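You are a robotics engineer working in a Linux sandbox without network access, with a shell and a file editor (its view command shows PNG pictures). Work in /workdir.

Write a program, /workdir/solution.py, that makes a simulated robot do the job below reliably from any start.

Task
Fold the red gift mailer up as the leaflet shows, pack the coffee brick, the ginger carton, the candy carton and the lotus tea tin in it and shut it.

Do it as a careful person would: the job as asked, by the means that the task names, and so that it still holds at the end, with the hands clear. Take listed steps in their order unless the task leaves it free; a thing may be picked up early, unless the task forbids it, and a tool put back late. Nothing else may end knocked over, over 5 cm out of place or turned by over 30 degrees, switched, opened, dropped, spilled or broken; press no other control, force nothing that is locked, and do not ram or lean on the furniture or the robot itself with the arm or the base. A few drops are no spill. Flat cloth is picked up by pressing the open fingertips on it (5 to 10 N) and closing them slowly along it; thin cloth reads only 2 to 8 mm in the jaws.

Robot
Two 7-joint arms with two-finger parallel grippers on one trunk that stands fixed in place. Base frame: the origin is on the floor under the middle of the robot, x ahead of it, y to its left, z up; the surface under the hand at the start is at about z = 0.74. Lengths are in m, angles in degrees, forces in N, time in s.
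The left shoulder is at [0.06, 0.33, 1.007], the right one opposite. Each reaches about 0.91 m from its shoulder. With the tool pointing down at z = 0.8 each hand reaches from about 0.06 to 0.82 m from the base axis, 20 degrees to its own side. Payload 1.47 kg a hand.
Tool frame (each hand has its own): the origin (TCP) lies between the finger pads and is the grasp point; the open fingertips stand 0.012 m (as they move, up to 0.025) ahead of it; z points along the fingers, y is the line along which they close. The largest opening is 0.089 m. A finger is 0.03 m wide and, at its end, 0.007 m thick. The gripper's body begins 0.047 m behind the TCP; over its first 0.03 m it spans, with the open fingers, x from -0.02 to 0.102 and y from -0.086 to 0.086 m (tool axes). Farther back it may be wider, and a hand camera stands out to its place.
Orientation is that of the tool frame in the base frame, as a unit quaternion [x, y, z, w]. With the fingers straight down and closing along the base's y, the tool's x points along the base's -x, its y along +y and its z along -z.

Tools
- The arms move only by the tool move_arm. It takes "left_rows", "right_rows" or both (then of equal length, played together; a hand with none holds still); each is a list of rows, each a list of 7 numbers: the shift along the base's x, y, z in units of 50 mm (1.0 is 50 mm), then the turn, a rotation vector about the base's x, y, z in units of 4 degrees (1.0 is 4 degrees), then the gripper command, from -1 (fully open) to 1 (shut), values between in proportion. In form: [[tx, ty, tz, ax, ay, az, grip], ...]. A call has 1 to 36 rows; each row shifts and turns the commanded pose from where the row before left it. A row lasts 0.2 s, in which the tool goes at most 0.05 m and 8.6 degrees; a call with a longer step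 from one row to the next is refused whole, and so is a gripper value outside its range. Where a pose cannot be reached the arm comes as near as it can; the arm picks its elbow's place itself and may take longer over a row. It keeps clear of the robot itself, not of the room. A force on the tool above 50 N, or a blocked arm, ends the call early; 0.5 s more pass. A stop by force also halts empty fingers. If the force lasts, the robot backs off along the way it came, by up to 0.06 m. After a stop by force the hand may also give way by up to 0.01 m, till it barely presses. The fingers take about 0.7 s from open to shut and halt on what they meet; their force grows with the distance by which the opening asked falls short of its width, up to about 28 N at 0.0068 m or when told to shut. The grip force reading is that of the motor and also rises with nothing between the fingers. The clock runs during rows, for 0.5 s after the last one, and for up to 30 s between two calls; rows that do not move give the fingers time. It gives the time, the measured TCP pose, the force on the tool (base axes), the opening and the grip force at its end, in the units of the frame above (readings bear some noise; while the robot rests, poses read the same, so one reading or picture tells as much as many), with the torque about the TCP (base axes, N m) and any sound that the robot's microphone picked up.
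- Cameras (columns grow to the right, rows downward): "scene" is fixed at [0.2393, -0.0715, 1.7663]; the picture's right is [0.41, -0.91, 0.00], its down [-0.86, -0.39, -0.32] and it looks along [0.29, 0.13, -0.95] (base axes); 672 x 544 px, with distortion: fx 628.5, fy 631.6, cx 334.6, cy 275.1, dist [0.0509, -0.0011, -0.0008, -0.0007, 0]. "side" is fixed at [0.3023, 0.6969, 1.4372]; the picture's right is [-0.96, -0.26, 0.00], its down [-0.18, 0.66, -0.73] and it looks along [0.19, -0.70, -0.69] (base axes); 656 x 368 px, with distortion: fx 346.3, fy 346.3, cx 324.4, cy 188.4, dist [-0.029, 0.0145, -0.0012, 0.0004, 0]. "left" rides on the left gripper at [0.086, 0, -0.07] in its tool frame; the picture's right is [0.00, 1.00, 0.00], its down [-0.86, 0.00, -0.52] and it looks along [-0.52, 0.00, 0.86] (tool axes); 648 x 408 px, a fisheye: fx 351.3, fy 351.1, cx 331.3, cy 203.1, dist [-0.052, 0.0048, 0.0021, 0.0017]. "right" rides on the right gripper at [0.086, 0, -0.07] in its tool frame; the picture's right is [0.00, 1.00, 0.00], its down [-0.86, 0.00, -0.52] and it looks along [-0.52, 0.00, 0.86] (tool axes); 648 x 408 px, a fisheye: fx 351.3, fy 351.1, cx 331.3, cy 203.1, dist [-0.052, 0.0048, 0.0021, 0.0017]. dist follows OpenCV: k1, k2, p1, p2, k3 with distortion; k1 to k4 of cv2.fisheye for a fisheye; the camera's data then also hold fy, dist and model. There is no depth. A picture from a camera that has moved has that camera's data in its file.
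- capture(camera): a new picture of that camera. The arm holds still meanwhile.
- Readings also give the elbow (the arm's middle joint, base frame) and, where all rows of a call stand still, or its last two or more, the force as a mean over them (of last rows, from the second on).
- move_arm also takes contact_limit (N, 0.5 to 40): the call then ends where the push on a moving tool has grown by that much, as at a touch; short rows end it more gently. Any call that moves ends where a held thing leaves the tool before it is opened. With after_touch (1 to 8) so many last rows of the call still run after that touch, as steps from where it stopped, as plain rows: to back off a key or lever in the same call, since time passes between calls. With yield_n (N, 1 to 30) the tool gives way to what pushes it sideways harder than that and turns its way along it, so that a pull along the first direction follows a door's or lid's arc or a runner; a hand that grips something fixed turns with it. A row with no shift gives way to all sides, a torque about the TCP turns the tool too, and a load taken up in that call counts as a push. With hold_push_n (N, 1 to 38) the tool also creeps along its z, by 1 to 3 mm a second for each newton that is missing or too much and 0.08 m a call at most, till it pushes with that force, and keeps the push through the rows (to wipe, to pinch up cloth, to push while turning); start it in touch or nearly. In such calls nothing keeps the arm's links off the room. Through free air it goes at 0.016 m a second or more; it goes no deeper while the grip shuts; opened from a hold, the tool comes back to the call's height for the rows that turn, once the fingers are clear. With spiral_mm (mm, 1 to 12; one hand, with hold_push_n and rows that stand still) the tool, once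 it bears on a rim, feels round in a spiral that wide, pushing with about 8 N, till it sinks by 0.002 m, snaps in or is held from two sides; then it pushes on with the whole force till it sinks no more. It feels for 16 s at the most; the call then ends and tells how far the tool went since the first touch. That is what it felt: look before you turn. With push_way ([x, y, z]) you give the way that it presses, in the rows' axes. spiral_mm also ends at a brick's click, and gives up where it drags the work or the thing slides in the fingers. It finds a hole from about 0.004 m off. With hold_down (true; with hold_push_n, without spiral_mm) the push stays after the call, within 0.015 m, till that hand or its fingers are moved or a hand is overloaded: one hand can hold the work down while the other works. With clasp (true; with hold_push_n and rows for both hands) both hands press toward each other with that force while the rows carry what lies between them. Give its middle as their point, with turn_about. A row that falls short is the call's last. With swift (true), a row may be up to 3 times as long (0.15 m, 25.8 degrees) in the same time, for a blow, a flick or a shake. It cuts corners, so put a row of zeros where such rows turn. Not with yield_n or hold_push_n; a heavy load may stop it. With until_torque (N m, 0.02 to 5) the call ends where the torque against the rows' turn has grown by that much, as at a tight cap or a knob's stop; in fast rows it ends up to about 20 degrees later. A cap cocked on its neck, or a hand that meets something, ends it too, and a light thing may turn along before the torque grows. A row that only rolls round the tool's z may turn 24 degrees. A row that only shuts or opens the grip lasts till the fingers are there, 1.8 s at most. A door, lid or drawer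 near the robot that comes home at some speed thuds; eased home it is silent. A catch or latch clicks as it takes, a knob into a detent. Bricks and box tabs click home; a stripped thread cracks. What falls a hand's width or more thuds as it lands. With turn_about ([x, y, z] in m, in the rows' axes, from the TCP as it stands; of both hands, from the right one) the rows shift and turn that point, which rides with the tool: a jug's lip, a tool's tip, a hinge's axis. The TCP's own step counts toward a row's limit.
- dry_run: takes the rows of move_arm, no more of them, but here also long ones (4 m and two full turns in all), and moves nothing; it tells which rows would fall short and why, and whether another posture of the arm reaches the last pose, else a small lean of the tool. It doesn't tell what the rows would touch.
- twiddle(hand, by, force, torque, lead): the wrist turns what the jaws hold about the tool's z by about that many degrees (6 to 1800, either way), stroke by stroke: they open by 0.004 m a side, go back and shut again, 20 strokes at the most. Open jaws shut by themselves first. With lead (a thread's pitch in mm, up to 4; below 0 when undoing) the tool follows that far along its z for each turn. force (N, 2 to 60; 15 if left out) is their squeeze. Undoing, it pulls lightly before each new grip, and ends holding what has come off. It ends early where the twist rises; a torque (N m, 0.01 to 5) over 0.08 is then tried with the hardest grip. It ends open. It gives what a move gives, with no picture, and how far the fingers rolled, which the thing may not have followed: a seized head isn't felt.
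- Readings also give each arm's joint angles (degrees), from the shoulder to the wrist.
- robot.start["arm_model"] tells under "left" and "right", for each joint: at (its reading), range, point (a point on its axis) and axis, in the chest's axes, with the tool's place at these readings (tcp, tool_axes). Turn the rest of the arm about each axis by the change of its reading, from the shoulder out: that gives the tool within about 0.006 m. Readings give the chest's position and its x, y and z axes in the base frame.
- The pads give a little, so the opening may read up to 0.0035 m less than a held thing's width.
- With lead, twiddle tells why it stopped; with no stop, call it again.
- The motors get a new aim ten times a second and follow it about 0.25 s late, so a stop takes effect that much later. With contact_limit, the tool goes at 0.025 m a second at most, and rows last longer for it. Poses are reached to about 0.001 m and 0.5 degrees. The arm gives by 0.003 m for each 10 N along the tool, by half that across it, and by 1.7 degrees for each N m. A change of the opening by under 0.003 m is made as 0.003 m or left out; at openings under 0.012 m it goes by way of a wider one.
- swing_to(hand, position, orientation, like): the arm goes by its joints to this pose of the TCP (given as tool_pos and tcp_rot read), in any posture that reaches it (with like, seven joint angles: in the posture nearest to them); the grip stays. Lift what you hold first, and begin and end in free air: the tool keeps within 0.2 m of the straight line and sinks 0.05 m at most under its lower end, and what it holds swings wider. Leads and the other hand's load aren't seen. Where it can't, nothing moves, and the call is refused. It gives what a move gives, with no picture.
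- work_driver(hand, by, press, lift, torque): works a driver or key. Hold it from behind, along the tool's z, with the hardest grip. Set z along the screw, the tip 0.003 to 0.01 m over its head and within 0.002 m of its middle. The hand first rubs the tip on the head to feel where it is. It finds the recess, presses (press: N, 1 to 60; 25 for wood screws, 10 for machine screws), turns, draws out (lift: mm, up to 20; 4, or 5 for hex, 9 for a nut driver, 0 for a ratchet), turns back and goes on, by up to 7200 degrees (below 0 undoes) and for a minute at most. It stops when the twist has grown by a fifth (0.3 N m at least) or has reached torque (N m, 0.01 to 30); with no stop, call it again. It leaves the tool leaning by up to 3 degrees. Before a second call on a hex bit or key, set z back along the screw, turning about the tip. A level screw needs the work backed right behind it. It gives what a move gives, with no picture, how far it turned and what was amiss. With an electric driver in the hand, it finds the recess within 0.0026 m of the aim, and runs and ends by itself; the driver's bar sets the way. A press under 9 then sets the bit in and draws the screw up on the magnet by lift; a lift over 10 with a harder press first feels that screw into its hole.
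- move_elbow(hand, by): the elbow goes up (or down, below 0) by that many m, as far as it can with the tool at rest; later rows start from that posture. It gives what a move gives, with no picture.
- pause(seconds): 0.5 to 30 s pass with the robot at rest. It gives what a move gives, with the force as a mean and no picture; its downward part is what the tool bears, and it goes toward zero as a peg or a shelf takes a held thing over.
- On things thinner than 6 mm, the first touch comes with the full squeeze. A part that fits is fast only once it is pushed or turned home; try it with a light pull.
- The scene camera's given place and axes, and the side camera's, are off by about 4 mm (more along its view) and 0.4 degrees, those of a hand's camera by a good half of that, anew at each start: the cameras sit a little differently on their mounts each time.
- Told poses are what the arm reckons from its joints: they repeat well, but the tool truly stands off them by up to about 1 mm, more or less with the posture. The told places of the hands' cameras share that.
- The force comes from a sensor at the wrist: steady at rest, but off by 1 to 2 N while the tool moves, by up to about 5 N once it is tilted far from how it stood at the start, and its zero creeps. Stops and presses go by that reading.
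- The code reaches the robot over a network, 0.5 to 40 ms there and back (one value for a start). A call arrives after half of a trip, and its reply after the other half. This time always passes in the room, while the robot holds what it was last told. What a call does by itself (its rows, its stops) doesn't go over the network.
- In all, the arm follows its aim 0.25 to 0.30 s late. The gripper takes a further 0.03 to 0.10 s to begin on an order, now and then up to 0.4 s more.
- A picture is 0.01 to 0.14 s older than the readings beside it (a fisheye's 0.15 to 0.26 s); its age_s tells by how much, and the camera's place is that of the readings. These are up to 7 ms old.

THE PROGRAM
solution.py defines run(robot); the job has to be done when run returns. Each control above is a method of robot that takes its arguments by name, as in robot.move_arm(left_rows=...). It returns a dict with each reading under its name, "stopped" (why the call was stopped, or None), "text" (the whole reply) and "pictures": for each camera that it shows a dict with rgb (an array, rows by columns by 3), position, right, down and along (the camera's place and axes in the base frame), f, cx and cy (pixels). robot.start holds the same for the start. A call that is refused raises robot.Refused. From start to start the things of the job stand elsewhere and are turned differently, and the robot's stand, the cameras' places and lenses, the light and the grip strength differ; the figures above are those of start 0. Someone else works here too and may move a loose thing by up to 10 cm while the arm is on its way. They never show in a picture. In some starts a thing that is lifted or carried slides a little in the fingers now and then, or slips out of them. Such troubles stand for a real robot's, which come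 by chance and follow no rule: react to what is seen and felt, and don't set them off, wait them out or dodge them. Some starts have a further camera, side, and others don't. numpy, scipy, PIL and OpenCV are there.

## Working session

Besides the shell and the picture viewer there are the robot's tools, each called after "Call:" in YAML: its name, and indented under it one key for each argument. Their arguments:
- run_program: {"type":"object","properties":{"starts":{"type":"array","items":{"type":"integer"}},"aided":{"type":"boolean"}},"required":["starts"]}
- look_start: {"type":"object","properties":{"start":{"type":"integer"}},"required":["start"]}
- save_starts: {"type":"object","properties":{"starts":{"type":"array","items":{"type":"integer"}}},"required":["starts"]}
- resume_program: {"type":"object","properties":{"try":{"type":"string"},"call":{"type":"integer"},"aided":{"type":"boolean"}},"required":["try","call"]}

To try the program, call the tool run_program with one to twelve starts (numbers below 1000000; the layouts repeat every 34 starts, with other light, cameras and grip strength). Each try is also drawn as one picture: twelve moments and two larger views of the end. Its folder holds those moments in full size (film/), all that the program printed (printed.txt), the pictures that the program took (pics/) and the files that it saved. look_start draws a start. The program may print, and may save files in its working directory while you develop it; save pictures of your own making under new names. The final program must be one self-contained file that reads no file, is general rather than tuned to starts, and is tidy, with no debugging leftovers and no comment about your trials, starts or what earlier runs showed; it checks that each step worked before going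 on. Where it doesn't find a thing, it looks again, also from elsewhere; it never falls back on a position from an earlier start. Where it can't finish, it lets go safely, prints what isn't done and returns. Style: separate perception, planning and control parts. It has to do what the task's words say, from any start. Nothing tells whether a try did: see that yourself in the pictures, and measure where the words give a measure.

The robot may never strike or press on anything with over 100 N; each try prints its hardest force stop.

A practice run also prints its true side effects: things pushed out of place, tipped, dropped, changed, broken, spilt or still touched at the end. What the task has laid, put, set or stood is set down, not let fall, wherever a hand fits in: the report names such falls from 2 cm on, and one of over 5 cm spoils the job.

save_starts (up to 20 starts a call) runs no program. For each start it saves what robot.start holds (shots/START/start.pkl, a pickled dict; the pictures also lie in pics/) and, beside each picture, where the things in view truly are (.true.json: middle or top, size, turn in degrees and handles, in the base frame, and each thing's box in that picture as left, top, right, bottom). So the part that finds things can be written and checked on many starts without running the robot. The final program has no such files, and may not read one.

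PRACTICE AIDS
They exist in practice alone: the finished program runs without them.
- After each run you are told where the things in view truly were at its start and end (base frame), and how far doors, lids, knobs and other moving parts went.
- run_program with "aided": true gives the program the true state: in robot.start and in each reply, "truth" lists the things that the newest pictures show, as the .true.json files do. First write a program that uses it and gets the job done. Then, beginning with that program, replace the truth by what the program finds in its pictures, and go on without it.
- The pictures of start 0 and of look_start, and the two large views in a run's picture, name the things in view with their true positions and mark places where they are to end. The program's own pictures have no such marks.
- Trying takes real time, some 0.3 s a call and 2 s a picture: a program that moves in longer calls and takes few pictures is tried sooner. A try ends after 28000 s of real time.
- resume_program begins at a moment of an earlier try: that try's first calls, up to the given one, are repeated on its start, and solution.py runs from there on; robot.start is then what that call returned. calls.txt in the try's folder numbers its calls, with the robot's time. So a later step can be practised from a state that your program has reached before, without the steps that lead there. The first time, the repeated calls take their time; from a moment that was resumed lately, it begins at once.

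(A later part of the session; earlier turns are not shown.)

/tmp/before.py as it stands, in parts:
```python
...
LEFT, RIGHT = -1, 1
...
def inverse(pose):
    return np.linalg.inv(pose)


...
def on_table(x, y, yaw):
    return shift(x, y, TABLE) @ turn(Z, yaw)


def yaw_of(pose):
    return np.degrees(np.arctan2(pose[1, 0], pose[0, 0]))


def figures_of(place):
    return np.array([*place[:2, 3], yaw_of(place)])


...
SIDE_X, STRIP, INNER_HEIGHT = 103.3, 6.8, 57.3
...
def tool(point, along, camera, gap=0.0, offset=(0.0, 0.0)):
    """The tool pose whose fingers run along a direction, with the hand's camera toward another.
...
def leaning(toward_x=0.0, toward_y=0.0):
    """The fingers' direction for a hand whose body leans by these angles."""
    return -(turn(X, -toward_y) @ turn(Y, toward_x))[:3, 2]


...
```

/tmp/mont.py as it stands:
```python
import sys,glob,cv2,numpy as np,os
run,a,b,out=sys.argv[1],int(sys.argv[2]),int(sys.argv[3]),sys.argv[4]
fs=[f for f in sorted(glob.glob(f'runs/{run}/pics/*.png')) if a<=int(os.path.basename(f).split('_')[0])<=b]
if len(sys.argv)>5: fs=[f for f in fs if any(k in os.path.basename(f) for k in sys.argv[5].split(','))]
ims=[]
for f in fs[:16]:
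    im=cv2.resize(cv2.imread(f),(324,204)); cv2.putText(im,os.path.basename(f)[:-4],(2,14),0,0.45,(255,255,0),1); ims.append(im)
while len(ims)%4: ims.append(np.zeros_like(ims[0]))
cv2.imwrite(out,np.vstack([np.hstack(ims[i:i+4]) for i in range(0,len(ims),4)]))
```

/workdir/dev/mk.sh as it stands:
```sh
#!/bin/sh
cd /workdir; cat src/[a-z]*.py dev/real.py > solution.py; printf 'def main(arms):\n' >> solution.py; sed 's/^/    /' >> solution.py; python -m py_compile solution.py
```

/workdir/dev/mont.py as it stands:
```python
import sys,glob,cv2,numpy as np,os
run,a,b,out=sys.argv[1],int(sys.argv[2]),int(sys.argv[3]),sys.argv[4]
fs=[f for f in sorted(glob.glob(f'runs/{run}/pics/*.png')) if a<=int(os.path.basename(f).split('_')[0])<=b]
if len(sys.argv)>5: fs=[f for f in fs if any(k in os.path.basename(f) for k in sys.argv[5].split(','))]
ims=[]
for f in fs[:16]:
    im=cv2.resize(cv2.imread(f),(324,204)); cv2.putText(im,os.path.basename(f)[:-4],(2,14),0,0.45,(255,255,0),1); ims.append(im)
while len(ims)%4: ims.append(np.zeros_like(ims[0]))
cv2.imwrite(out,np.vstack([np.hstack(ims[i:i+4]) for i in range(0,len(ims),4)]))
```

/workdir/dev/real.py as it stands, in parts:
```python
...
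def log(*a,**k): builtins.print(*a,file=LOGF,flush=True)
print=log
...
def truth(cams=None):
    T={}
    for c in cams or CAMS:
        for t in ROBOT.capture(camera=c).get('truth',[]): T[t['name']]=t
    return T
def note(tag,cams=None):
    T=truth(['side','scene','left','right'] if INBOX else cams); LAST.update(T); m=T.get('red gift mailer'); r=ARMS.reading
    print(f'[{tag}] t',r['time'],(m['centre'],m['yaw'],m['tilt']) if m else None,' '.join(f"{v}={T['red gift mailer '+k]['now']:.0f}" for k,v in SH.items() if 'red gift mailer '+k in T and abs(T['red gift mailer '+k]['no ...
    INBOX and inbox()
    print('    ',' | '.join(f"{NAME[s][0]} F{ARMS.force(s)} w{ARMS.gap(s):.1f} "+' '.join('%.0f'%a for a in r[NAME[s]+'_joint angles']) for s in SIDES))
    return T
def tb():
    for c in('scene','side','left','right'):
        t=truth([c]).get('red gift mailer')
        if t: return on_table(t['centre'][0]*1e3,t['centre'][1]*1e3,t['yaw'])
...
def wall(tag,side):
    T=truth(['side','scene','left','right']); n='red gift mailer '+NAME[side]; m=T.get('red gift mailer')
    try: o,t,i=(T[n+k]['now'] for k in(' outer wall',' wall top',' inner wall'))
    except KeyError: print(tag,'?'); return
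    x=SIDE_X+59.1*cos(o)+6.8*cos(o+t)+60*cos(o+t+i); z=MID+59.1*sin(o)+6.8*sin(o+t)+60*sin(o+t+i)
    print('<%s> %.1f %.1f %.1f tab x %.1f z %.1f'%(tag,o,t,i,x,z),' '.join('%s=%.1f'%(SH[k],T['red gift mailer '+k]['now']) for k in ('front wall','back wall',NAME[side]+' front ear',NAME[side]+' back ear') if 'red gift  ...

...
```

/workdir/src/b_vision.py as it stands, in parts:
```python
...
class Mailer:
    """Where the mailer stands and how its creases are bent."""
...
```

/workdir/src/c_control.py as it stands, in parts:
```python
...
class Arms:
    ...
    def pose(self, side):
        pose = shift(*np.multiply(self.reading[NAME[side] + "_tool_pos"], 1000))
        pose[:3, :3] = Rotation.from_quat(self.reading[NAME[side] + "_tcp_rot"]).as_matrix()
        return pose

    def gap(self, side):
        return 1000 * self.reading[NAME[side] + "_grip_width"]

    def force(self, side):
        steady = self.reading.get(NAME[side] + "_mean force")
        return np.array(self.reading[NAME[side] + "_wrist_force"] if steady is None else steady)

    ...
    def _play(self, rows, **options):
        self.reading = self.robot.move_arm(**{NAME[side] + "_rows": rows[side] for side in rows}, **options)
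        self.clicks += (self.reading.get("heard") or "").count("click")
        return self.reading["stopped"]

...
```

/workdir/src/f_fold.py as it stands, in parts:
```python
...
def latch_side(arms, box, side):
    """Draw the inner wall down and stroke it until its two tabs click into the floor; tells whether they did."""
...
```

Call:
resume_program:
  try: "093_start169"
  call: 22
  aided: true

```text
start 169: the program ran to its end; ended at 39 s after 17 calls; force stops 0; side effects: none; picture: runs/096_start169/film.png
truly, at the start (base frame, m): red gift mailer middle [0.534, 0.026, 0.741], turned 160.0 degrees; coffee brick middle [0.464, 0.255, 0.753], turned -177.0 degrees; red gift mailer inside top [0.532, 0.022, 0.743], turned 160.0 degrees; ginger carton middle [0.567, 0.392, 0.752], turned 93.0 degrees; candy carton middle [0.563, -0.299, 0.751], turned -89.0 degrees; lotus tea tin middle [0.52, -0.408, 0.753], turned -31.0 degrees; red gift mailer lid middle [0.473, -0.142, 0.741], turned to -0.0 degrees (shut 90.0, open 0.0); red gift mailer tuck flap middle [0.444, -0.222, 0.741], turned to -0.0 degrees (shut 90.0, open 0.0); red gift mailer right lid wing middle [0.366, -0.105, 0.741], turned to 0.0 degrees (shut 90.0, open 0.0); red gift mailer right front ear middle [0.445, 0.152, 0.741], turned to -0.0 degrees (shut 90.0, open 0.0); red gift mailer back wall middle [0.503, -0.059, 0.741], turned to -0.0 degrees (shut 90.0, open 0.0); red gift mailer left lid wing middle [0.58, -0.182, 0.741], turned to 0.0 degrees (shut 90.0, open 0.0); red gift mailer right back ear middle [0.384, -0.015, 0.741], turned to 0.0 degrees (shut 90.0, open 0.0); red gift mailer front wall middle [0.564, 0.11, 0.741], turned to 0.0 degrees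 (shut 90.0, open 0.0); red gift mailer right outer wall middle [0.409, 0.071, 0.741], turned to -0.0 degrees (shut 90.0, open 0.0); red gift mailer right wall top middle [0.378, 0.082, 0.741], turned to -0.0 degrees (shut 90.0, open 0.0)
truly, at the end (base frame, m): red gift mailer middle [0.534, 0.026, 0.741], turned 160.0 degrees; coffee brick middle [0.424, 0.33, 0.753], turned -126.0 degrees; red gift mailer inside top [0.532, 0.022, 0.743], turned 160.0 degrees; ginger carton middle [0.567, 0.392, 0.752], turned 93.0 degrees; candy carton middle [0.563, -0.299, 0.751], turned -89.0 degrees; lotus tea tin middle [0.52, -0.408, 0.753], turned -31.0 degrees; red gift mailer right front ear middle [0.445, 0.152, 0.741], turned to -0.0 degrees (shut 90.0, open 0.0); red gift mailer lid middle [0.473, -0.142, 0.741], turned to -0.0 degrees (shut 90.0, open 0.0); red gift mailer tuck flap middle [0.444, -0.222, 0.741], turned to -0.0 degrees (shut 90.0, open 0.0); red gift mailer left lid wing middle [0.58, -0.182, 0.741], turned to 0.0 degrees (shut 90.0, open 0.0); red gift mailer back wall middle [0.503, -0.059, 0.741], turned to -0.0 degrees (shut 90.0, open 0.0); red gift mailer right lid wing middle [0.366, -0.105, 0.741], turned to 0.0 degrees (shut 90.0, open 0.0); red gift mailer right inner wall middle [0.347, 0.093, 0.741], turned to -0.0 degrees (shut 90.0, open 0.0); red gift mailer left back ear middle [0.623, -0.101, 0.741], turned to 0.0 degrees (shut 90.0, open 0.0); red gift mailer right wall top middle [0.378, 0.082, 0.741], turned to -0.0 degrees (shut 90.0, open 0.0); red gift mailer right back ear middle [0.384, -0.015, 0.741], turned to 0.0 degrees (shut 90.0, open 0.0)
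truly, parts that move: red gift mailer lid turns from 90 (shut) to 0 (open) degrees: -0 at the start, -0 to -0 on the way, -0 at the end; red gift mailer tuck flap turns from 90 (shut) to 0 (open) degrees: -0 at the start, -0 to -0 on the way, -0 at the end; red gift mailer right lid wing turns from 90 (shut) to 0 (open) degrees: 0 at the start, 0 to 0 on the way, 0 at the end; red gift mailer right front ear turns from 90 (shut) to 0 (open) degrees: -0 at the start, -0 to -0 on the way, -0 at the end; red gift mailer back wall turns from 90 (shut) to 0 (open) degrees: -0 at the start, -0 to -0 on the way, -0 at the end; red gift mailer left lid wing turns from 90 (shut) to 0 (open) degrees: 0 at the start, 0 to 0 on the way, 0 at the end; red gift mailer right back ear turns from 90 (shut) to 0 (open) degrees: 0 at the start, 0 to 0 on the way, 0 at the end; red gift mailer front wall turns from 90 (shut) to 0 (open) degrees: 0 at the start, 0 to 0 on the way, 0 at the end
```

```bash
cd /workdir && cat runs/096_start169/log.txt | cut -c1-400
```

```text
31.4 [463.4 254.8 775.3] [-0.   0.1  0.3] gap 48.0 16.9 ([0.464, 0.255, 0.753], -177.0, 0) None
33.2 [434.2 307.3 787.2] [-0.1  0.  -0.6] gap 48.0 16.5 ([0.434, 0.307, 0.765], -140.0, 0) None
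34.2 [429.2 317.6 790. ] [-1.3  2.3  9.1] gap 39.2 1.4 ([0.429, 0.318, 0.753], -133.0, 0) None
   >> 35.5 stopped in row 1 (left hand): the held thing left the tool; the commanded pose is now the measured one
35.5 [423.9 327.6 789.7] [0.  0.7 1.2] gap 41.6 0.1 ([0.424, 0.327, 0.753], -126.0, 0) stopped in row 1 (left hand): the held thing left the tool; the commanded pose is now the measured one
36.2 [418.5 337.7 789.8] [-0.1  0.3 -0.1] gap 41.6 0.1 ([0.424, 0.327, 0.753], -126.0, 0) None
37.0 [412.  348.6 789.8] [0.  0.1 0. ] gap 41.6 0.1 ([0.424, 0.327, 0.753], -126.0, 0) None
37.8 [406.6 358.6 789.4] [-0.2 -0.2  1. ] gap 41.6 0.2 ([0.424, 0.329, 0.753], -126.0, 0) None
38.6 [400.8 368.9 789.8] [0.1 0.4 0.1] gap 41.6 0.0 ([0.424, 0.329, 0.753], -126.0, 0) None
39.4 [394.9 378.9 789.7] [0.  0.1 0. ] gap 41.6 0.1 ([0.424, 0.33, 0.753], -126.0, 0) None
```

```bash
cd /workdir && cat > dev/slip169.txt <<'EOF'
g=0.054
def show():
    r=arms.reading; t=truth(['left']).get('coffee brick')
    builtins.print(r['time'],arms.pose(LEFT)[:3,3],arms.force(LEFT),'gap %.1f'%arms.gap(LEFT),r['left_finger_force'],t and (t['centre'],t['yaw'],t['tilt']),r['stopped'])
step=[-0.116, 0.209, 0.0, 0.0, 0.0, 1.819, g]
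arms._play({LEFT:[[0,0,H/50,0,0,0,g]]+[step]*12+[[0,0,(8-H)/50,0,0,0,g],[0,0,0,0,0,0,g]]}); show()
EOF
(echo H=12; cat dev/slip169.txt) | sh dev/mk.sh
```

```text
(no output)
```

Call:
resume_program:
  try: "093_start169"
  call: 22
  aided: true

```text
start 169: the program ran to its end; ended at 34 s after 2 calls; force stops 0; side effects: tet coffee is still touched; picture: runs/097_start169/film.png
truly, at the start (base frame, m): red gift mailer middle [0.534, 0.026, 0.741], turned 160.0 degrees; coffee brick middle [0.464, 0.255, 0.753], turned -177.0 degrees; red gift mailer inside top [0.532, 0.022, 0.743], turned 160.0 degrees; ginger carton middle [0.567, 0.392, 0.752], turned 93.0 degrees; candy carton middle [0.563, -0.299, 0.751], turned -89.0 degrees; lotus tea tin middle [0.52, -0.408, 0.753], turned -31.0 degrees; red gift mailer lid middle [0.473, -0.142, 0.741], turned to -0.0 degrees (shut 90.0, open 0.0); red gift mailer tuck flap middle [0.444, -0.222, 0.741], turned to -0.0 degrees (shut 90.0, open 0.0); red gift mailer right lid wing middle [0.366, -0.105, 0.741], turned to 0.0 degrees (shut 90.0, open 0.0); red gift mailer right front ear middle [0.445, 0.152, 0.741], turned to -0.0 degrees (shut 90.0, open 0.0); red gift mailer back wall middle [0.503, -0.059, 0.741], turned to -0.0 degrees (shut 90.0, open 0.0); red gift mailer left lid wing middle [0.58, -0.182, 0.741], turned to 0.0 degrees (shut 90.0, open 0.0); red gift mailer right back ear middle [0.384, -0.015, 0.741], turned to 0.0 degrees (shut 90.0, open 0.0); red gift mailer front wall middle [0.564, 0.11, 0.741], turned to 0.0 degrees (shut 90.0, open 0.0); red gift mailer right outer wall middle [0.409, 0.071, 0.741], turned to -0.0 degrees (shut 90.0, open 0.0);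 red gift mailer right wall top middle [0.378, 0.082, 0.741], turned to -0.0 degrees (shut 90.0, open 0.0)
truly, at the end (base frame, m): red gift mailer middle [0.534, 0.026, 0.741], turned 160.0 degrees; coffee brick middle [0.439, 0.302, 0.753], turned -145.0 degrees; red gift mailer inside top [0.532, 0.022, 0.743], turned 160.0 degrees; ginger carton middle [0.567, 0.392, 0.752], turned 93.0 degrees; candy carton middle [0.563, -0.299, 0.751], turned -89.0 degrees; lotus tea tin middle [0.52, -0.408, 0.753], turned -31.0 degrees; red gift mailer right front ear middle [0.445, 0.152, 0.741], turned to -0.0 degrees (shut 90.0, open 0.0); red gift mailer right inner wall middle [0.347, 0.093, 0.741], turned to -0.0 degrees (shut 90.0, open 0.0); red gift mailer right wall top middle [0.378, 0.082, 0.741], turned to -0.0 degrees (shut 90.0, open 0.0); red gift mailer front wall middle [0.564, 0.11, 0.741], turned to 0.0 degrees (shut 90.0, open 0.0); red gift mailer right outer wall middle [0.409, 0.071, 0.741], turned to -0.0 degrees (shut 90.0, open 0.0); red gift mailer lid middle [0.473, -0.142, 0.741], turned to -0.0 degrees (shut 90.0, open 0.0); red gift mailer tuck flap middle [0.444, -0.222, 0.741], turned to -0.0 degrees (shut 90.0, open 0.0); red gift mailer left lid wing middle [0.58, -0.182, 0.741], turned to 0.0 degrees (shut 90.0, open 0.0); red gift mailer back wall middle [0.503, -0.059, 0.741], turned to -0.0 degrees (shut 90.0, open 0.0); red gift mailer right lid wing middle [0.366, -0.105, 0.741], turned to 0.0 degrees (shut 90.0, open 0.0)
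truly, parts that move: red gift mailer lid turns from 90 (shut) to 0 (open) degrees: -0 at the start, -0 to -0 on the way, -0 at the end; red gift mailer tuck flap turns from 90 (shut) to 0 (open) degrees: -0 at the start, -0 to -0 on the way, -0 at the end; red gift mailer right lid wing turns from 90 (shut) to 0 (open) degrees: 0 at the start, 0 to 0 on the way, 0 at the end; red gift mailer right front ear turns from 90 (shut) to 0 (open) degrees: -0 at the start, -0 to -0 on the way, -0 at the end; red gift mailer back wall turns from 90 (shut) to 0 (open) degrees: -0 at the start, -0 to -0 on the way, -0 at the end; red gift mailer left lid wing turns from 90 (shut) to 0 (open) degrees: 0 at the start, 0 to 0 on the way, 0 at the end; red gift mailer right back ear turns from 90 (shut) to 0 (open) degrees: 0 at the start, 0 to 0 on the way, 0 at the end; red gift mailer front wall turns from 90 (shut) to 0 (open) degrees: 0 at the start, 0 to 0 on the way, 0 at the end
33.5 [435.8 305.6 789.7] [0.  0.3 1. ] gap 41.1 0.0 ([0.439, 0.302, 0.753], -145.0, 0) stopped in row 6 (left hand): the held thing left the tool; the commanded pose is now the measured one
```

```bash
cd /workdir && (echo H=20; cat dev/slip169.txt) | sh dev/mk.sh
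```

```text
(no output)
```

Call:
resume_program:
  try: "093_start169"
  call: 22
  aided: true

```text
start 169: the program ran to its end; ended at 35 s after 2 calls; force stops 0; side effects: tet coffee is still touched; picture: runs/098_start169/film.png
truly, at the start (base frame, m): red gift mailer middle [0.534, 0.026, 0.741], turned 160.0 degrees; coffee brick middle [0.464, 0.255, 0.753], turned -177.0 degrees; red gift mailer inside top [0.532, 0.022, 0.743], turned 160.0 degrees; ginger carton middle [0.567, 0.392, 0.752], turned 93.0 degrees; candy carton middle [0.563, -0.299, 0.751], turned -89.0 degrees; lotus tea tin middle [0.52, -0.408, 0.753], turned -31.0 degrees; red gift mailer lid middle [0.473, -0.142, 0.741], turned to -0.0 degrees (shut 90.0, open 0.0); red gift mailer tuck flap middle [0.444, -0.222, 0.741], turned to -0.0 degrees (shut 90.0, open 0.0); red gift mailer right lid wing middle [0.366, -0.105, 0.741], turned to 0.0 degrees (shut 90.0, open 0.0); red gift mailer right front ear middle [0.445, 0.152, 0.741], turned to -0.0 degrees (shut 90.0, open 0.0); red gift mailer back wall middle [0.503, -0.059, 0.741], turned to -0.0 degrees (shut 90.0, open 0.0); red gift mailer left lid wing middle [0.58, -0.182, 0.741], turned to 0.0 degrees (shut 90.0, open 0.0); red gift mailer right back ear middle [0.384, -0.015, 0.741], turned to 0.0 degrees (shut 90.0, open 0.0); red gift mailer front wall middle [0.564, 0.11, 0.741], turned to 0.0 degrees (shut 90.0, open 0.0); red gift mailer right outer wall middle [0.409, 0.071, 0.741], turned to -0.0 degrees (shut 90.0, open 0.0); red gift mailer right wall top middle [0.378, 0.082, 0.741], turned to -0.0 degrees (shut 90.0, open 0.0)
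truly, at the end (base frame, m): red gift mailer middle [0.534, 0.026, 0.741], turned 160.0 degrees; coffee brick middle [0.394, 0.38, 0.761], turned -89.0 degrees; red gift mailer inside top [0.532, 0.022, 0.743], turned 160.0 degrees; ginger carton middle [0.567, 0.392, 0.752], turned 93.0 degrees; candy carton middle [0.563, -0.299, 0.751], turned -89.0 degrees; lotus tea tin middle [0.52, -0.408, 0.753], turned -31.0 degrees; red gift mailer right front ear middle [0.445, 0.152, 0.741], turned to -0.0 degrees (shut 90.0, open 0.0); red gift mailer lid middle [0.473, -0.142, 0.741], turned to -0.0 degrees (shut 90.0, open 0.0); red gift mailer tuck flap middle [0.444, -0.222, 0.741], turned to -0.0 degrees (shut 90.0, open 0.0); red gift mailer left lid wing middle [0.58, -0.182, 0.741], turned to 0.0 degrees (shut 90.0, open 0.0); red gift mailer back wall middle [0.503, -0.059, 0.741], turned to -0.0 degrees (shut 90.0, open 0.0); red gift mailer right lid wing middle [0.366, -0.105, 0.741], turned to 0.0 degrees (shut 90.0, open 0.0); red gift mailer right inner wall middle [0.347, 0.093, 0.741], turned to -0.0 degrees (shut 90.0, open 0.0); red gift mailer left back ear middle [0.623, -0.101, 0.741], turned to 0.0 degrees (shut 90.0, open 0.0); red gift mailer right wall top middle [0.378, 0.082, 0.741], turned to -0.0 degrees (shut 90.0, open 0.0); red gift mailer right back ear middle [0.384, -0.015, 0.741], turned to 0.0 degrees (shut 90.0, open 0.0)
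truly, parts that move: red gift mailer lid turns from 90 (shut) to 0 (open) degrees: -0 at the start, -0 to -0 on the way, -0 at the end; red gift mailer tuck flap turns from 90 (shut) to 0 (open) degrees: -0 at the start, -0 to -0 on the way, -0 at the end; red gift mailer right lid wing turns from 90 (shut) to 0 (open) degrees: 0 at the start, 0 to 0 on the way, 0 at the end; red gift mailer right front ear turns from 90 (shut) to 0 (open) degrees: -0 at the start, -0 to -0 on the way, -0 at the end; red gift mailer back wall turns from 90 (shut) to 0 (open) degrees: -0 at the start, -0 to -0 on the way, -0 at the end; red gift mailer left lid wing turns from 90 (shut) to 0 (open) degrees: 0 at the start, 0 to 0 on the way, 0 at the end; red gift mailer right back ear turns from 90 (shut) to 0 (open) degrees: 0 at the start, 0 to 0 on the way, 0 at the end; red gift mailer front wall turns from 90 (shut) to 0 (open) degrees: 0 at the start, 0 to 0 on the way, 0 at the end
35.0 [393.5 379.8 783.3] [-0.1  0.1 -0.6] gap 48.0 16.5 ([0.394, 0.38, 0.761], -89.0, 0) None
```

```bash
cd /workdir && awk '{printf "%s:%s:%s ", $1,$2,substr($4,1,2)} END{print ""}' runs/093_start178/calls.txt | cut -c1500-; ls runs/093_start178/pics | grep png | tail -16 | tr '\n' ' '; python dev/mont.py 093_start178 170 260 view/m178.png
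```

```text
1:203.5:mo 132:206.4:mo 133:207.5:sw 134:209.2:mo 135:210.5:mo 136:211.8:mo 137:212.6:mo 138:213.7:mo 139:214.6:mo 140:218.1:mo 141:222.5:mo 142:226.0:pa 143:229.3:mo 144:233.8:mo 145:237.4:pa 146:239.4:mo 147:240.6:mo 148:241.5:mo 149:244.5:mo 150:245.3:sw 151:246.3:sw 152:246.3:ca 153:246.4:ca 154:246.4:ca 155:248.7:mo 156:249.8:mo 157:251.2:mo 158:252.7:mo 159:252.7:ca 160:252.8:ca 161:252.8:ca 162:256.3:mo 163:257.6:mo 164:258.9:mo 165:260.1:mo 166:261.2:mo 167:262.1:mo 168:265.3:mo 169:266.3:sw 170:267.6:mo 171:267.6:ca 172:267.7:ca 173:267.8:ca 174:269.4:mo 175:269.5:ca 176:269.5:ca 177:269.6:ca 178:270.8:mo 179:274.0:mo 180:275.1:mo 181:276.5:mo 182:280.2:mo 183:282.6:mo 184:284.1:mo 185:285.2:mo 186:286.4:mo 187:287.9:mo 188:289.6:mo 189:290.6:mo 190:291.5:mo 191:292.8:mo 192:294.2:mo 193:295.1:mo 194:296.0:mo 195:297.0:mo 196:297.9:mo 197:298.8:mo 198:300.7:mo 199:303.1:mo 200:305.4:mo 201:306.9:mo 202:308.1:mo 203:309.2:mo 204:310.5:mo 205:312.1:mo 206:313.0:mo 207:313.9:mo 208:315.2:mo 209:316.6:mo 210:317.5:mo 211:318.4:mo 212:319.4:mo 213:320.3:mo 214:321.1:mo 215:323.0:mo 216:325.6:mo 217:327.9:mo 218:329.4:mo 219:330.6:mo 220:331.7:mo 221:333.2:mo 222:334.8:mo 223:335.7:mo 224:336.6:mo 225:338.0:mo 226:339.3:mo 227:340.3:mo 228:341.2:mo 229:342.1:mo 230:343.1:mo 231:343.8:mo 232:346.0:mo 233:348.3:mo 234:350.8:mo 235:352.4:mo 236:353.5:mo 237:354.6:mo 238:356.2:mo 239:357.7:mo 240:358.6:mo 241:359.6:mo 242:360.9:mo 243:362.3:mo 244:363.2:mo 245:364.1:mo 246:365.1:mo 247:366.0:mo 248:366.7:mo 249:367.8:pa 250:368.7:mo 251:369.8:mo 252:373.8:mo 253:376.7:mo 
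121_scene.png 141_left.png 142_right.png 143_scene.png 180_left.png 181_right.png 182_scene.png 187_left.png 188_right.png 189_scene.png 200_left.png 201_right.png 202_scene.png 204_left.png 205_right.png 206_scene.png 
```

View /workdir/view/m178.png

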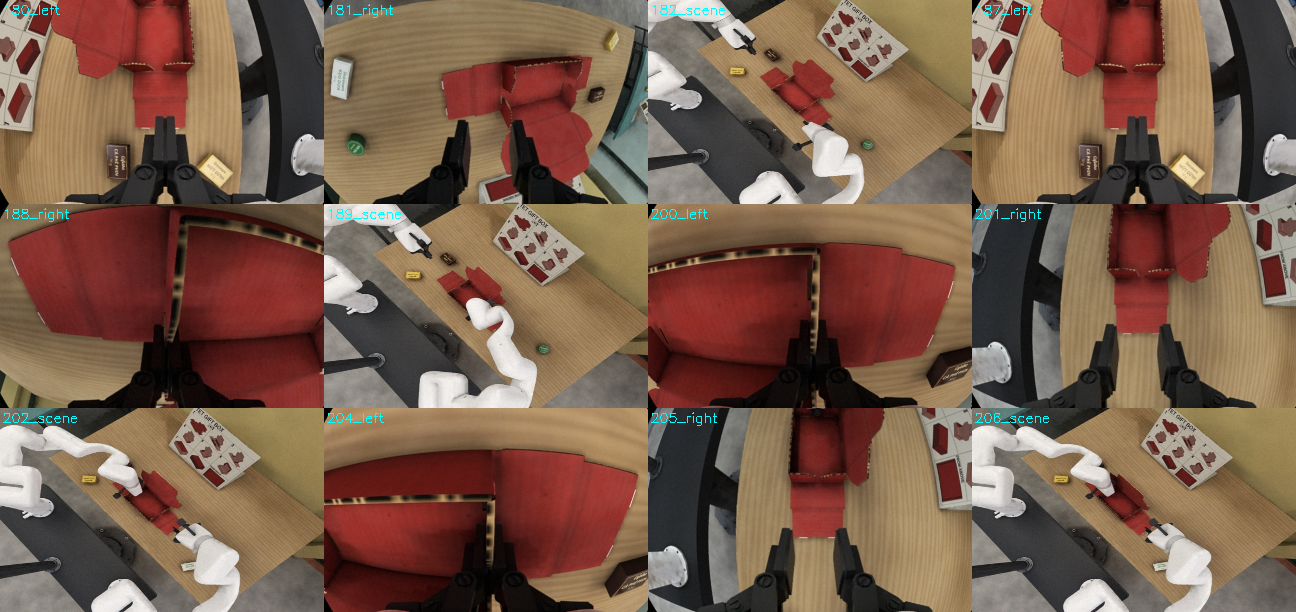

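```bash
cd /workdir && sh dev/mk.sh <<'EOF'
side=RIGHT
local=tool((side*(SIDE_X-4-43),-5,62),leaning(0),-Y,56,(0,side*(28+7)))
b=arms.pose(side)@inverse(local); box=on_table(b[0,3],b[1,3],yaw_of(b))
log('derived',figures_of(box),b[2,3],'true',figures_of(tb()),arms.force(RIGHT),arms.force(LEFT),arms.gap(LEFT),arms.gap(RIGHT))
eyes.mailer=Mailer(box,{'front':89,'back':89})
arms.asked[RIGHT]=56
wall('start',side); note('start',['side','scene','left','right'])
log(latch_side(arms,box,side))
note('end',['side','scene','left','right'])
EOF
```

```text
(no output)
```

Call:
resume_program:
  try: "093_start178"
  call: 183
  aided: true

```text
start 178: the program ran to its end; ended at 305 s after 58 calls; force stops 0; side effects: tet box left front ear is still touched; tet box left back ear is still touched; tet box right inner is still touched; picture: runs/099_start178/film.png
truly, at the start (base frame, m): red gift mailer middle [0.435, -0.037, 0.741], turned -74.0 degrees; coffee brick middle [0.538, 0.24, 0.753], turned 75.0 degrees; red gift mailer inside top [0.439, -0.036, 0.743], turned -74.0 degrees; ginger carton middle [0.363, 0.327, 0.752], turned 137.0 degrees; candy carton middle [0.393, -0.432, 0.751], turned -28.0 degrees; lotus tea tin middle [0.554, -0.465, 0.753], turned 123.0 degrees; red gift mailer left back ear middle [0.486, 0.109, 0.741], turned to 0.0 degrees (shut 90.0, open 0.0); red gift mailer left outer wall middle [0.399, 0.091, 0.741], turned to -0.0 degrees (shut 90.0, open 0.0); red gift mailer left wall top middle [0.39, 0.122, 0.741], turned to 0.0 degrees (shut 90.0, open 0.0); red gift mailer left inner wall middle [0.381, 0.153, 0.741], turned to 0.0 degrees (shut 90.0, open 0.0); red gift mailer left lid wing middle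 [0.577, 0.121, 0.741], turned to 0.0 degrees (shut 90.0, open 0.0); red gift mailer back wall middle [0.522, -0.013, 0.741], turned to -0.0 degrees (shut 90.0, open 0.0); red gift mailer left front ear middle [0.316, 0.061, 0.741], turned to -0.0 degrees (shut 90.0, open 0.0); red gift mailer right front ear middle [0.385, -0.183, 0.741], turned to -0.0 degrees (shut 90.0, open 0.0); red gift mailer right inner wall middle [0.49, -0.228, 0.741], turned to 0.0 degrees (shut 90.0, open 0.0); red gift mailer right wall top middle [0.481, -0.197, 0.741], turned to 0.0 degrees (shut 90.0, open 0.0)
truly, at the end (base frame, m): red gift mailer middle [0.488, 0.003, 0.742], turned -91.0 degrees; coffee brick middle [0.576, 0.305, 0.753], turned 90.0 degrees; red gift mailer inside top [0.492, 0.003, 0.743], turned -91.0 degrees; ginger carton middle [0.363, 0.327, 0.752], turned 137.0 degrees; candy carton middle [0.393, -0.432, 0.751], turned -28.0 degrees; lotus tea tin middle [0.554, -0.465, 0.753], turned 123.0 degrees; red gift mailer left back ear middle [0.522, 0.102, 0.769], turned to 90.1 degrees (shut 90.0, open 0.0); red gift mailer left front ear middle [0.456, 0.103, 0.769], turned to 90.1 degrees (shut 90.0, open 0.0); red gift mailer right inner wall middle [0.487, -0.12, 0.803], turned to 77.0 degrees (shut 90.0, open 0.0); red gift mailer left outer wall middle [0.49, 0.136, 0.742], turned to 0.7 degrees (shut 90.0, open 0.0); red gift mailer left wall top middle [0.49, 0.169, 0.742], turned to 0.5 degrees (shut 90.0, open 0.0); red gift mailer right lid wing middle [0.554, -0.112, 0.86], turned to 0.9 degrees (shut 90.0, open 0.0); red gift mailer right wall top middle [0.486, -0.144, 0.785], turned to 30.1 degrees (shut 90.0, open 0.0); red gift mailer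 right front ear middle [0.454, -0.097, 0.769], turned to 89.4 degrees (shut 90.0, open 0.0); red gift mailer right back ear middle [0.52, -0.099, 0.769], turned to 87.5 degrees (shut 90.0, open 0.0); red gift mailer right outer wall middle [0.487, -0.122, 0.762], turned to 43.4 degrees (shut 90.0, open 0.0)
truly, parts that move: red gift mailer left back ear turns from 90 (shut) to 0 (open) degrees: 0 at the start, -1 to 152.9 on the way, 90.1 at the end; red gift mailer left outer wall turns from 90 (shut) to 0 (open) degrees: -0 at the start, -0 to 8.1 on the way, 0.7 at the end; red gift mailer left wall top turns from 90 (shut) to 0 (open) degrees: 0 at the start, 0 to 0.5 on the way, 0.5 at the end; red gift mailer left inner wall turns from 90 (shut) to 0 (open) degrees: 0 at the start, 0 to 0.3 on the way, 0.3 at the end; red gift mailer left lid wing turns from 90 (shut) to 0 (open) degrees: 0 at the start, 0 to 0.1 on the way, 0.1 at the end; red gift mailer back wall turns from 90 (shut) to 0 (open) degrees: -0 at the start, -0.7 to 104.2 on the way, 91.7 at the end; red gift mailer left front ear turns from 90 (shut) to 0 (open) degrees: -0 at the start, -6.7 to 157.6 on the way, 90.1 at the end; red gift mailer right front ear turns from 90 (shut) to 0 (open) degrees: -0 at the start, -28.2 to 156.7 on the way, 89.4 at the end
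```

```bash
cd /workdir && cat runs/099_start178/log.txt | cut -c1-330; grep -n "wall(\|^<" runs/065_start55/log.txt | cut -c1-260 | head -9
```

```text
derived [489.4   3.1 -90.5] 687.2018327936692 true [489.   3. -91.] [0.2 1.3 0. ] [-0.4 -0.7  0.3] 3.1 32.4
<start> 88.2 72.0 86.1 tab x 74.6 z 7.8 F=90.9 rf=89.5 rb=89.5 ([0.489, 0.003, 0.742], 0) F [0.2 1.3 0. ] w 32.4 tip [91.5 -5.   5.9] clicks 0
[start] t 282.6 ([0.489, 0.003, 0.742], -91.0, 0) F=91 Ro=88 Rt=72 Ri=86 rf=90 lf=90 lb=90
     l F[-0.4 -0.7  0.3] w3.1 -42 74 84 119 -78 77 -106 | r F[0.2 1.3 0. ] w32.4 -39 66 79 119 -73 69 -105
   >> 285.9 stopped in row 13 (right hand): the held thing left the tool; the commanded pose is now the measured one
<nearly> 90.4 53.1 122.2 tab x 92.9 z 4.7 rf=90.0 ([0.488, 0.003, 0.743], 1) F [-0.3 -1.  -0.6] w 13.3 tip [98.5 -5.5  7. ] clicks 0
<pinched> 90.5 57.9 121.5 tab x 96.9 z 4.0 rf=89.9 rb=89.9 ([0.489, 0.004, 0.743], 1) F [-0.1 -2.1 -1.3] w 9.4 tip [99.2 -5.5  6.3] clicks 0
<drawn> 90.5 58.4 121.1 tab x 97.0 z 4.0 rf=89.9 rb=89.9 ([0.488, -0.001, 0.745], 1) F [-0.1  2.7 -3. ] w 9.4 tip [103.6  -5.7   8.7] clicks 0
<eased> 90.5 57.1 121.2 tab x 95.8 z 4.1 rf=90.1 rb=90.1 ([0.488, 0.001, 0.742], 1) F [-0.3  2.4 -0.5] w 14.8 tip [103.8  -4.9   9.2] clicks 0
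<stroked> 90.5 59.2 120.3 tab x 96.9 z 3.9 rf=90.0 rb=90.0 ([0.489, 0.001, 0.741], 0) F [0.1 3.4 2. ] w 14.8 tip [104.9  -4.3   5.2] clicks 0
<opened> 89.7 52.5 115.8 tab x 85.8 z 5.9 rf=89.6 rb=89.6 ([0.488, 0.002, 0.742], 0) F [0.1 0.5 0.3] w 28.1 tip [100.2  -5.    5.1] clicks 0
   >> 299.4 stopped in row 4 (right hand): the held thing left the tool; the commanded pose is now the measured one
<seated> 43.3 30.1 77.0 tab x 96.1 z 78.0 rf=89.6 rb=87.5 ([0.488, 0.003, 0.742], 0) F [ 0.1 -1.   0. ] w 0.0 tip [99.  -5.  77.2] clicks 0
False
[end] t 304.8 ([0.488, 0.003, 0.742], -91.0, 0) Ro=43 Rt=30 Ri=77 rf=89 lf=90 rb=88 lb=90
     l F[ 0.1 -0.4  0.3] w2.7 -42 74 84 119 -78 77 -106 | r F[ 0.1 -1.   0. ] w0.0 -43 60 87 119 -64 74 -108
94:<nearly> 89.2 73.6 98.6 tab x 88.7 z 3.1 ([0.487, 0.002, 0.742], 0) F [ 0.  -1.   0.3] w 16.6 tip [98.1 -5.3  7.7] clicks 0
95:<stroked> 89.5 70.4 104.7 tab x 91.8 z 3.1 ([0.487, -0.001, 0.741], 0) F [-0.7  2.1  3.1] w 14.1 tip [102.8  -5.    6.6] clicks 0
96:<stroked> 89.6 69.9 105.9 tab x 92.5 z 3.0 ([0.487, -0.002, 0.742], 0) F [-1.1  3.1  3.2] w 13.1 tip [104.   -5.1   6.9] clicks 0
97:<stroked> 89.6 69.8 106.1 tab x 92.6 z 3.0 ([0.487, 0.001, 0.742], 0) F [-1.7  1.3  4.1] w 13.1 tip [101.8  -4.7   6.4] clicks 0
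98:<seated> 51.0 47.2 63.0 tab x 82.7 z 73.3 ([0.486, 0.001, 0.742], 0) F [-0.1  0.   0.3] w 0.0 tip [99.7 -4.7 77.7] clicks 0
99:<nearly> 89.5 70.4 104.5 tab x 91.6 z 3.1 ([0.486, 0.003, 0.743], 1) F [-0.4 -2.6 -0.4] w 14.4 tip [98.7 -4.9  8.1] clicks 0
101:<stroked> 89.6 69.7 106.4 tab x 92.9 z 3.0 ([0.486, -0.001, 0.742], 0) F [0.2 2.8 2.5] w 13.1 tip [104.   -4.6   5.3] clicks 0
102:<stroked> 89.6 69.7 106.5 tab x 93.0 z 3.0 ([0.486, -0.002, 0.742], 0) F [0.2 2.8 2. ] w 13.1 tip [104.5  -4.8   5.9] clicks 0
103:<stroked> 89.6 69.7 106.4 tab x 92.9 z 3.0 ([0.486, 0.0, 0.742], 0) F [-0.1  0.4  1.7] w 13.1 tip [102.2  -5.    4. ] clicks 0
```

```bash
cd /workdir && grep -l "<pinched>" runs/*/log.txt | tr '\n' ' '; echo; for f in $(grep -l "<pinched>" runs/*/log.txt | tail -8 | head -6); do echo $f; grep "^<\|click" $f | cut -c1-200 | head -10; done; sh dev/mk.sh <<'EOF'
side=RIGHT
local=tool((side*(SIDE_X-4-43),-5,62),leaning(0),-Y,56,(0,side*(28+7)))
b=arms.pose(side)@inverse(local); box=on_table(b[0,3],b[1,3],yaw_of(b))
log('derived',figures_of(box),b[2,3],'true',figures_of(tb()),arms.force(RIGHT),arms.force(LEFT),arms.gap(LEFT),arms.gap(RIGHT))
eyes.mailer=Mailer(box,{'front':89,'back':89})
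arms.asked[RIGHT]=56
wall('start',side); note('start',['side','scene','left','right'])
log(latch_side(arms,box,side))
note('end',['side','scene','left','right'])
EOF
```

```text
runs/066_start62/log.txt runs/068_start62/log.txt runs/099_start178/log.txt 
runs/066_start62/log.txt
<nearly> 89.9 63.9 112.1 tab x 93.0 z 3.6 ([0.488, 0.004, 0.743], 1) F [-0.2 -2.  -0.4] w 13.3 tip [98.3 -5.6  7.3] clicks 0
<pinched> 90.2 64.5 115.3 tab x 96.9 z 3.4 ([0.488, 0.005, 0.743], 1) F [-0.2 -3.3 -0.6] w 9.4 tip [98.9 -5.8  7.7] clicks 0
<drawn> 90.2 64.2 115.6 tab x 97.0 z 3.4 ([0.488, 0.001, 0.744], 1) F [ 0.2  2.3 -2.1] w 9.4 tip [103.2  -6.    8.8] clicks 0
<eased> 90.2 62.8 115.8 tab x 95.8 z 3.5 ([0.488, 0.001, 0.743], 1) F [ 0.2  1.1 -0.9] w 13.7 tip [104.   -5.6   9.4] clicks 0
<stroked> 90.3 62.6 117.1 tab x 96.9 z 3.5 ([0.488, 0.001, 0.742], 0) F [0.  2.4 1.6] w 14.0 tip [105.4  -4.7   4.4] clicks 0
<opened> 89.4 56.8 110.1 tab x 84.1 z 5.9 ([0.489, 0.002, 0.742], 0) F [-0.2  0.7 -0.2] w 28.1 tip [99.9 -4.5  5. ] clicks 0
<seated> 45.4 36.0 71.3 tab x 92.5 z 77.7 ([0.488, 0.003, 0.742], 0) F [-0.1 -0.1  0.2] w 0.0 tip [99.4 -5.1 77.4] clicks 0
<nearly> 90.3 55.1 120.2 tab x 92.8 z 4.5 ([0.488, 0.004, 0.743], 1) F [-0.4 -1.4 -1.1] w 13.3 tip [98.4 -4.5  7.8] clicks 0
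<pinched> 90.4 58.7 120.8 tab x 96.9 z 3.9 ([0.488, 0.005, 0.743], 0) F [-0.4 -2.4 -1.3] w 9.4 tip [99.8 -4.9  7.1] clicks 0
<drawn> 90.4 59.0 120.5 tab x 96.9 z 3.9 ([0.488, 0.0, 0.744], 1) F [ 0.4  2.5 -2. ] w 9.4 tip [103.7  -5.1   8.8] clicks 0
runs/068_start62/log.txt
<over> 89.9 78.9 11.5 tab x 36.7 z 61.5 rf=89.6 rb=89.6 ([0.489, 0.002, 0.741], 0) F [0.5 0.  2. ] w 55.8 tip [91.4 -4.3 62.8] clicks 0
<nearly> 89.4 72.0 101.4 tab x 90.0 z 3.1 rf=89.5 rb=89.5 ([0.489, 0.001, 0.742], 0) F [-0.2  0.9 -0.2] w 15.6 tip [98.9 -4.2  7.5] clicks 0
<pinched> 90.0 70.5 109.6 tab x 97.0 z 2.7 rf=89.6 rb=89.6 ([0.489, 0.004, 0.742], 0) F [-0.4 -2.5 -0.8] w 9.4 tip [99.6 -4.5  7.8] clicks 0
<drawn> 90.0 70.5 109.6 tab x 97.0 z 2.7 rf=89.6 rb=89.6 ([0.489, 0.0, 0.743], 1) F [-0.5  2.3 -1.2] w 9.7 tip [103.3  -5.3   9.4] clicks 0
<eased> 89.9 72.8 107.3 tab x 96.9 z 2.5 rf=89.6 rb=89.6 ([0.489, 0.001, 0.742], 0) F [ 0.3  1.8 -0.5] w 14.0 tip [104.8  -5.1   9.1] clicks 0
<stroked> 89.7 77.8 102.5 tab x 97.0 z 1.9 rf=89.5 rb=89.6 ([0.489, 0.001, 0.741], 0) F [0.4 2.8 2. ] w 14.0 tip [104.9  -4.6   4.5] clicks 0
<opened> 89.6 77.9 101.3 tab x 95.8 z 1.9 rf=89.5 rb=89.5 ([0.489, 0.002, 0.741], 0) F [ 0.  -0.3  0.1] w 28.1 tip [100.3  -5.2   5.2] clicks 0
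KEYS [('heard', 'click, click')]
   >> 350.0 heard: click, click
<seated> 89.5 92.7 86.6 tab x 95.8 z 0.2 rf=89.5 rb=89.5 ([0.489, 0.002, 0.742], 0) F [ 0.3 -0.2 -0.2] w 0.0 tip [99.6 -5.3 78.1] clicks 2
runs/099_start178/log.txt
<start> 88.2 72.0 86.1 tab x 74.6 z 7.8 F=90.9 rf=89.5 rb=89.5 ([0.489, 0.003, 0.742], 0) F [0.2 1.3 0. ] w 32.4 tip [91.5 -5.   5.9] clicks 0
<nearly> 90.4 53.1 122.2 tab x 92.9 z 4.7 rf=90.0 ([0.488, 0.003, 0.743], 1) F [-0.3 -1.  -0.6] w 13.3 tip [98.5 -5.5  7. ] clicks 0
<pinched> 90.5 57.9 121.5 tab x 96.9 z 4.0 rf=89.9 rb=89.9 ([0.489, 0.004, 0.743], 1) F [-0.1 -2.1 -1.3] w 9.4 tip [99.2 -5.5  6.3] clicks 0
<drawn> 90.5 58.4 121.1 tab x 97.0 z 4.0 rf=89.9 rb=89.9 ([0.488, -0.001, 0.745], 1) F [-0.1  2.7 -3. ] w 9.4 tip [103.6  -5.7   8.7] clicks 0
<eased> 90.5 57.1 121.2 tab x 95.8 z 4.1 rf=90.1 rb=90.1 ([0.488, 0.001, 0.742], 1) F [-0.3  2.4 -0.5] w 14.8 tip [103.8  -4.9   9.2] clicks 0
<stroked> 90.5 59.2 120.3 tab x 96.9 z 3.9 rf=90.0 rb=90.0 ([0.489, 0.001, 0.741], 0) F [0.1 3.4 2. ] w 14.8 tip [104.9  -4.3   5.2] clicks 0
<opened> 89.7 52.5 115.8 tab x 85.8 z 5.9 rf=89.6 rb=89.6 ([0.488, 0.002, 0.742], 0) F [0.1 0.5 0.3] w 28.1 tip [100.2  -5.    5.1] clicks 0
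<seated> 43.3 30.1 77.0 tab x 96.1 z 78.0 rf=89.6 rb=87.5 ([0.488, 0.003, 0.742], 0) F [ 0.1 -1.   0. ] w 0.0 tip [99.  -5.  77.2] clicks 0
```

Call:
resume_program:
  try: "093_start178"
  call: 182
  aided: true

```text
start 178: the program ran to its end; ended at 298 s after 55 calls; force stops 0; side effects: tet box left front ear is still touched; tet box left back ear is still touched; tet box right inner is still touched; picture: runs/100_start178/film.png
truly, at the start (base frame, m): red gift mailer middle [0.435, -0.037, 0.741], turned -74.0 degrees; coffee brick middle [0.538, 0.24, 0.753], turned 75.0 degrees; red gift mailer inside top [0.439, -0.036, 0.743], turned -74.0 degrees; ginger carton middle [0.363, 0.327, 0.752], turned 137.0 degrees; candy carton middle [0.393, -0.432, 0.751], turned -28.0 degrees; lotus tea tin middle [0.554, -0.465, 0.753], turned 123.0 degrees; red gift mailer left back ear middle [0.486, 0.109, 0.741], turned to 0.0 degrees (shut 90.0, open 0.0); red gift mailer left outer wall middle [0.399, 0.091, 0.741], turned to -0.0 degrees (shut 90.0, open 0.0); red gift mailer left wall top middle [0.39, 0.122, 0.741], turned to 0.0 degrees (shut 90.0, open 0.0); red gift mailer left inner wall middle [0.381, 0.153, 0.741], turned to 0.0 degrees (shut 90.0, open 0.0); red gift mailer left lid wing middle [0.577, 0.121, 0.741], turned to 0.0 degrees (shut 90.0, open 0.0); red gift mailer back wall middle [0.522, -0.013, 0.741], turned to -0.0 degrees (shut 90.0, open 0.0); red gift mailer left front ear middle [0.316, 0.061, 0.741], turned to -0.0 degrees (shut 90.0, open 0.0); red gift mailer right front ear middle [0.385, -0.183, 0.741], turned to -0.0 degrees (shut 90.0, open 0.0); red gift mailer right inner wall middle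 [0.49, -0.228, 0.741], turned to 0.0 degrees (shut 90.0, open 0.0); red gift mailer right wall top middle [0.481, -0.197, 0.741], turned to 0.0 degrees (shut 90.0, open 0.0)
truly, at the end (base frame, m): red gift mailer middle [0.489, 0.003, 0.742], turned -90.0 degrees; coffee brick middle [0.576, 0.305, 0.753], turned 90.0 degrees; red gift mailer inside top [0.493, 0.003, 0.743], turned -90.0 degrees; ginger carton middle [0.363, 0.327, 0.752], turned 137.0 degrees; candy carton middle [0.393, -0.432, 0.751], turned -28.0 degrees; lotus tea tin middle [0.554, -0.465, 0.753], turned 123.0 degrees; red gift mailer left back ear middle [0.523, 0.103, 0.769], turned to 90.1 degrees (shut 90.0, open 0.0); red gift mailer left front ear middle [0.456, 0.103, 0.769], turned to 90.1 degrees (shut 90.0, open 0.0); red gift mailer right inner wall middle [0.488, -0.119, 0.803], turned to 67.0 degrees (shut 90.0, open 0.0); red gift mailer left outer wall middle [0.49, 0.136, 0.742], turned to 0.8 degrees (shut 90.0, open 0.0); red gift mailer left wall top middle [0.49, 0.169, 0.742], turned to 0.5 degrees (shut 90.0, open 0.0); red gift mailer right lid wing middle [0.555, -0.111, 0.86], turned to 0.9 degrees (shut 90.0, open 0.0); red gift mailer right wall top middle [0.488, -0.144, 0.785], turned to 40.1 degrees (shut 90.0, open 0.0); red gift mailer right front ear middle [0.455, -0.097, 0.769], turned to 89.3 degrees (shut 90.0, open 0.0); red gift mailer right back ear middle [0.521, -0.098, 0.769], turned to 87.5 degrees (shut 90.0, open 0.0); red gift mailer right outer wall middle [0.488, -0.122, 0.762], turned to 42.8 degrees (shut 90.0, open 0.0)
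truly, parts that move: red gift mailer left back ear turns from 90 (shut) to 0 (open) degrees: 0 at the start, -1 to 152.9 on the way, 90.1 at the end; red gift mailer left outer wall turns from 90 (shut) to 0 (open) degrees: -0 at the start, -0 to 8.1 on the way, 0.8 at the end; red gift mailer left wall top turns from 90 (shut) to 0 (open) degrees: 0 at the start, 0 to 0.5 on the way, 0.5 at the end; red gift mailer left inner wall turns from 90 (shut) to 0 (open) degrees: 0 at the start, 0 to 0.1 on the way, 0.1 at the end; red gift mailer left lid wing turns from 90 (shut) to 0 (open) degrees: 0 at the start, 0 to 0.1 on the way, 0.1 at the end; red gift mailer back wall turns from 90 (shut) to 0 (open) degrees: -0 at the start, -0.7 to 104.2 on the way, 91.7 at the end; red gift mailer left front ear turns from 90 (shut) to 0 (open) degrees: -0 at the start, -6.7 to 157.6 on the way, 90.1 at the end; red gift mailer right front ear turns from 90 (shut) to 0 (open) degrees: -0 at the start, -28.2 to 156.7 on the way, 89.3 at the end
```

```bash
cd /workdir && cat runs/100_start178/log.txt | cut -c1-330
```

```text
derived [489.9   4.1 -90.5] 741.9018327936691 true [489.   3. -90.] [ 0.8 -0.3  2.5] [-0.2 -0.1 -0.1] 3.1 55.800000000000004
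<start> 90.1 68.8 21.9 tab x 36.9 z 62.1 rf=89.6 rb=89.6 ([0.489, 0.003, 0.741], 0) F [ 0.8 -0.3  2.5] w 55.8 tip [91.5 -5.  63.5] clicks 0
[start] t 280.2 ([0.489, 0.003, 0.741], -90.0, 0) Ro=90 Rt=69 Ri=22 rf=90 lf=90 rb=90 lb=90
     l F[-0.2 -0.1 -0.1] w3.1 -42 74 84 119 -78 77 -106 | r F[ 0.8 -0.3  2.5] w55.8 -41 63 85 118 -67 74 -107
<nearly> 89.7 69.6 106.4 tab x 92.7 z 3.0 F=90.8 rf=89.6 rb=89.6 ([0.489, 0.003, 0.743], 1) F [-0.3 -0.9 -0.8] w 13.7 tip [98.9 -5.8  6.2] clicks 0
<pinched> 90.0 69.4 110.6 tab x 96.9 z 2.8 rf=89.6 rb=89.6 ([0.49, 0.005, 0.743], 1) F [-0.5 -2.3 -1.1] w 9.4 tip [99.5 -5.4  6. ] clicks 0
<drawn> 90.0 68.9 111.1 tab x 97.0 z 2.9 rf=89.6 rb=89.6 ([0.489, 0.001, 0.744], 1) F [-0.1  2.9 -2.2] w 9.4 tip [102.9  -5.7   7.8] clicks 0
<eased> 90.0 68.5 110.6 tab x 96.0 z 2.9 rf=89.6 rb=89.6 ([0.489, 0.002, 0.743], 1) F [-0.2  1.7 -0.6] w 14.8 tip [104.1  -5.2   8.2] clicks 0
<stroked> 90.0 68.8 111.2 tab x 97.0 z 2.9 rf=89.6 rb=89.6 ([0.489, 0.002, 0.741], 0) F [-0.7  2.9  1.2] w 14.8 tip [105.5  -5.    3.3] clicks 0
<opened> 89.1 64.8 102.8 tab x 84.3 z 5.0 rf=89.5 rb=89.5 ([0.489, 0.002, 0.742], 0) F [ 0.1  0.7 -0.1] w 28.1 tip [99.5 -5.   4.1] clicks 0
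<seated> 42.8 40.1 66.9 tab x 95.6 z 78.4 rf=89.4 rb=87.5 ([0.489, 0.003, 0.741], 0) F [ 0.2 -0.1  0.4] w 0.0 tip [99.2 -5.1 77.7] clicks 0
False
[end] t 298.1 ([0.489, 0.003, 0.742], -90.0, 0) Ro=43 Rt=40 Ri=67 rf=89 lf=90 rb=88 lb=90
     l F[-0.3  0.   1.1] w2.7 -42 74 84 119 -78 77 -106 | r F[ 0.2 -0.1  0.4] w0.0 -43 61 88 118 -65 75 -108
```

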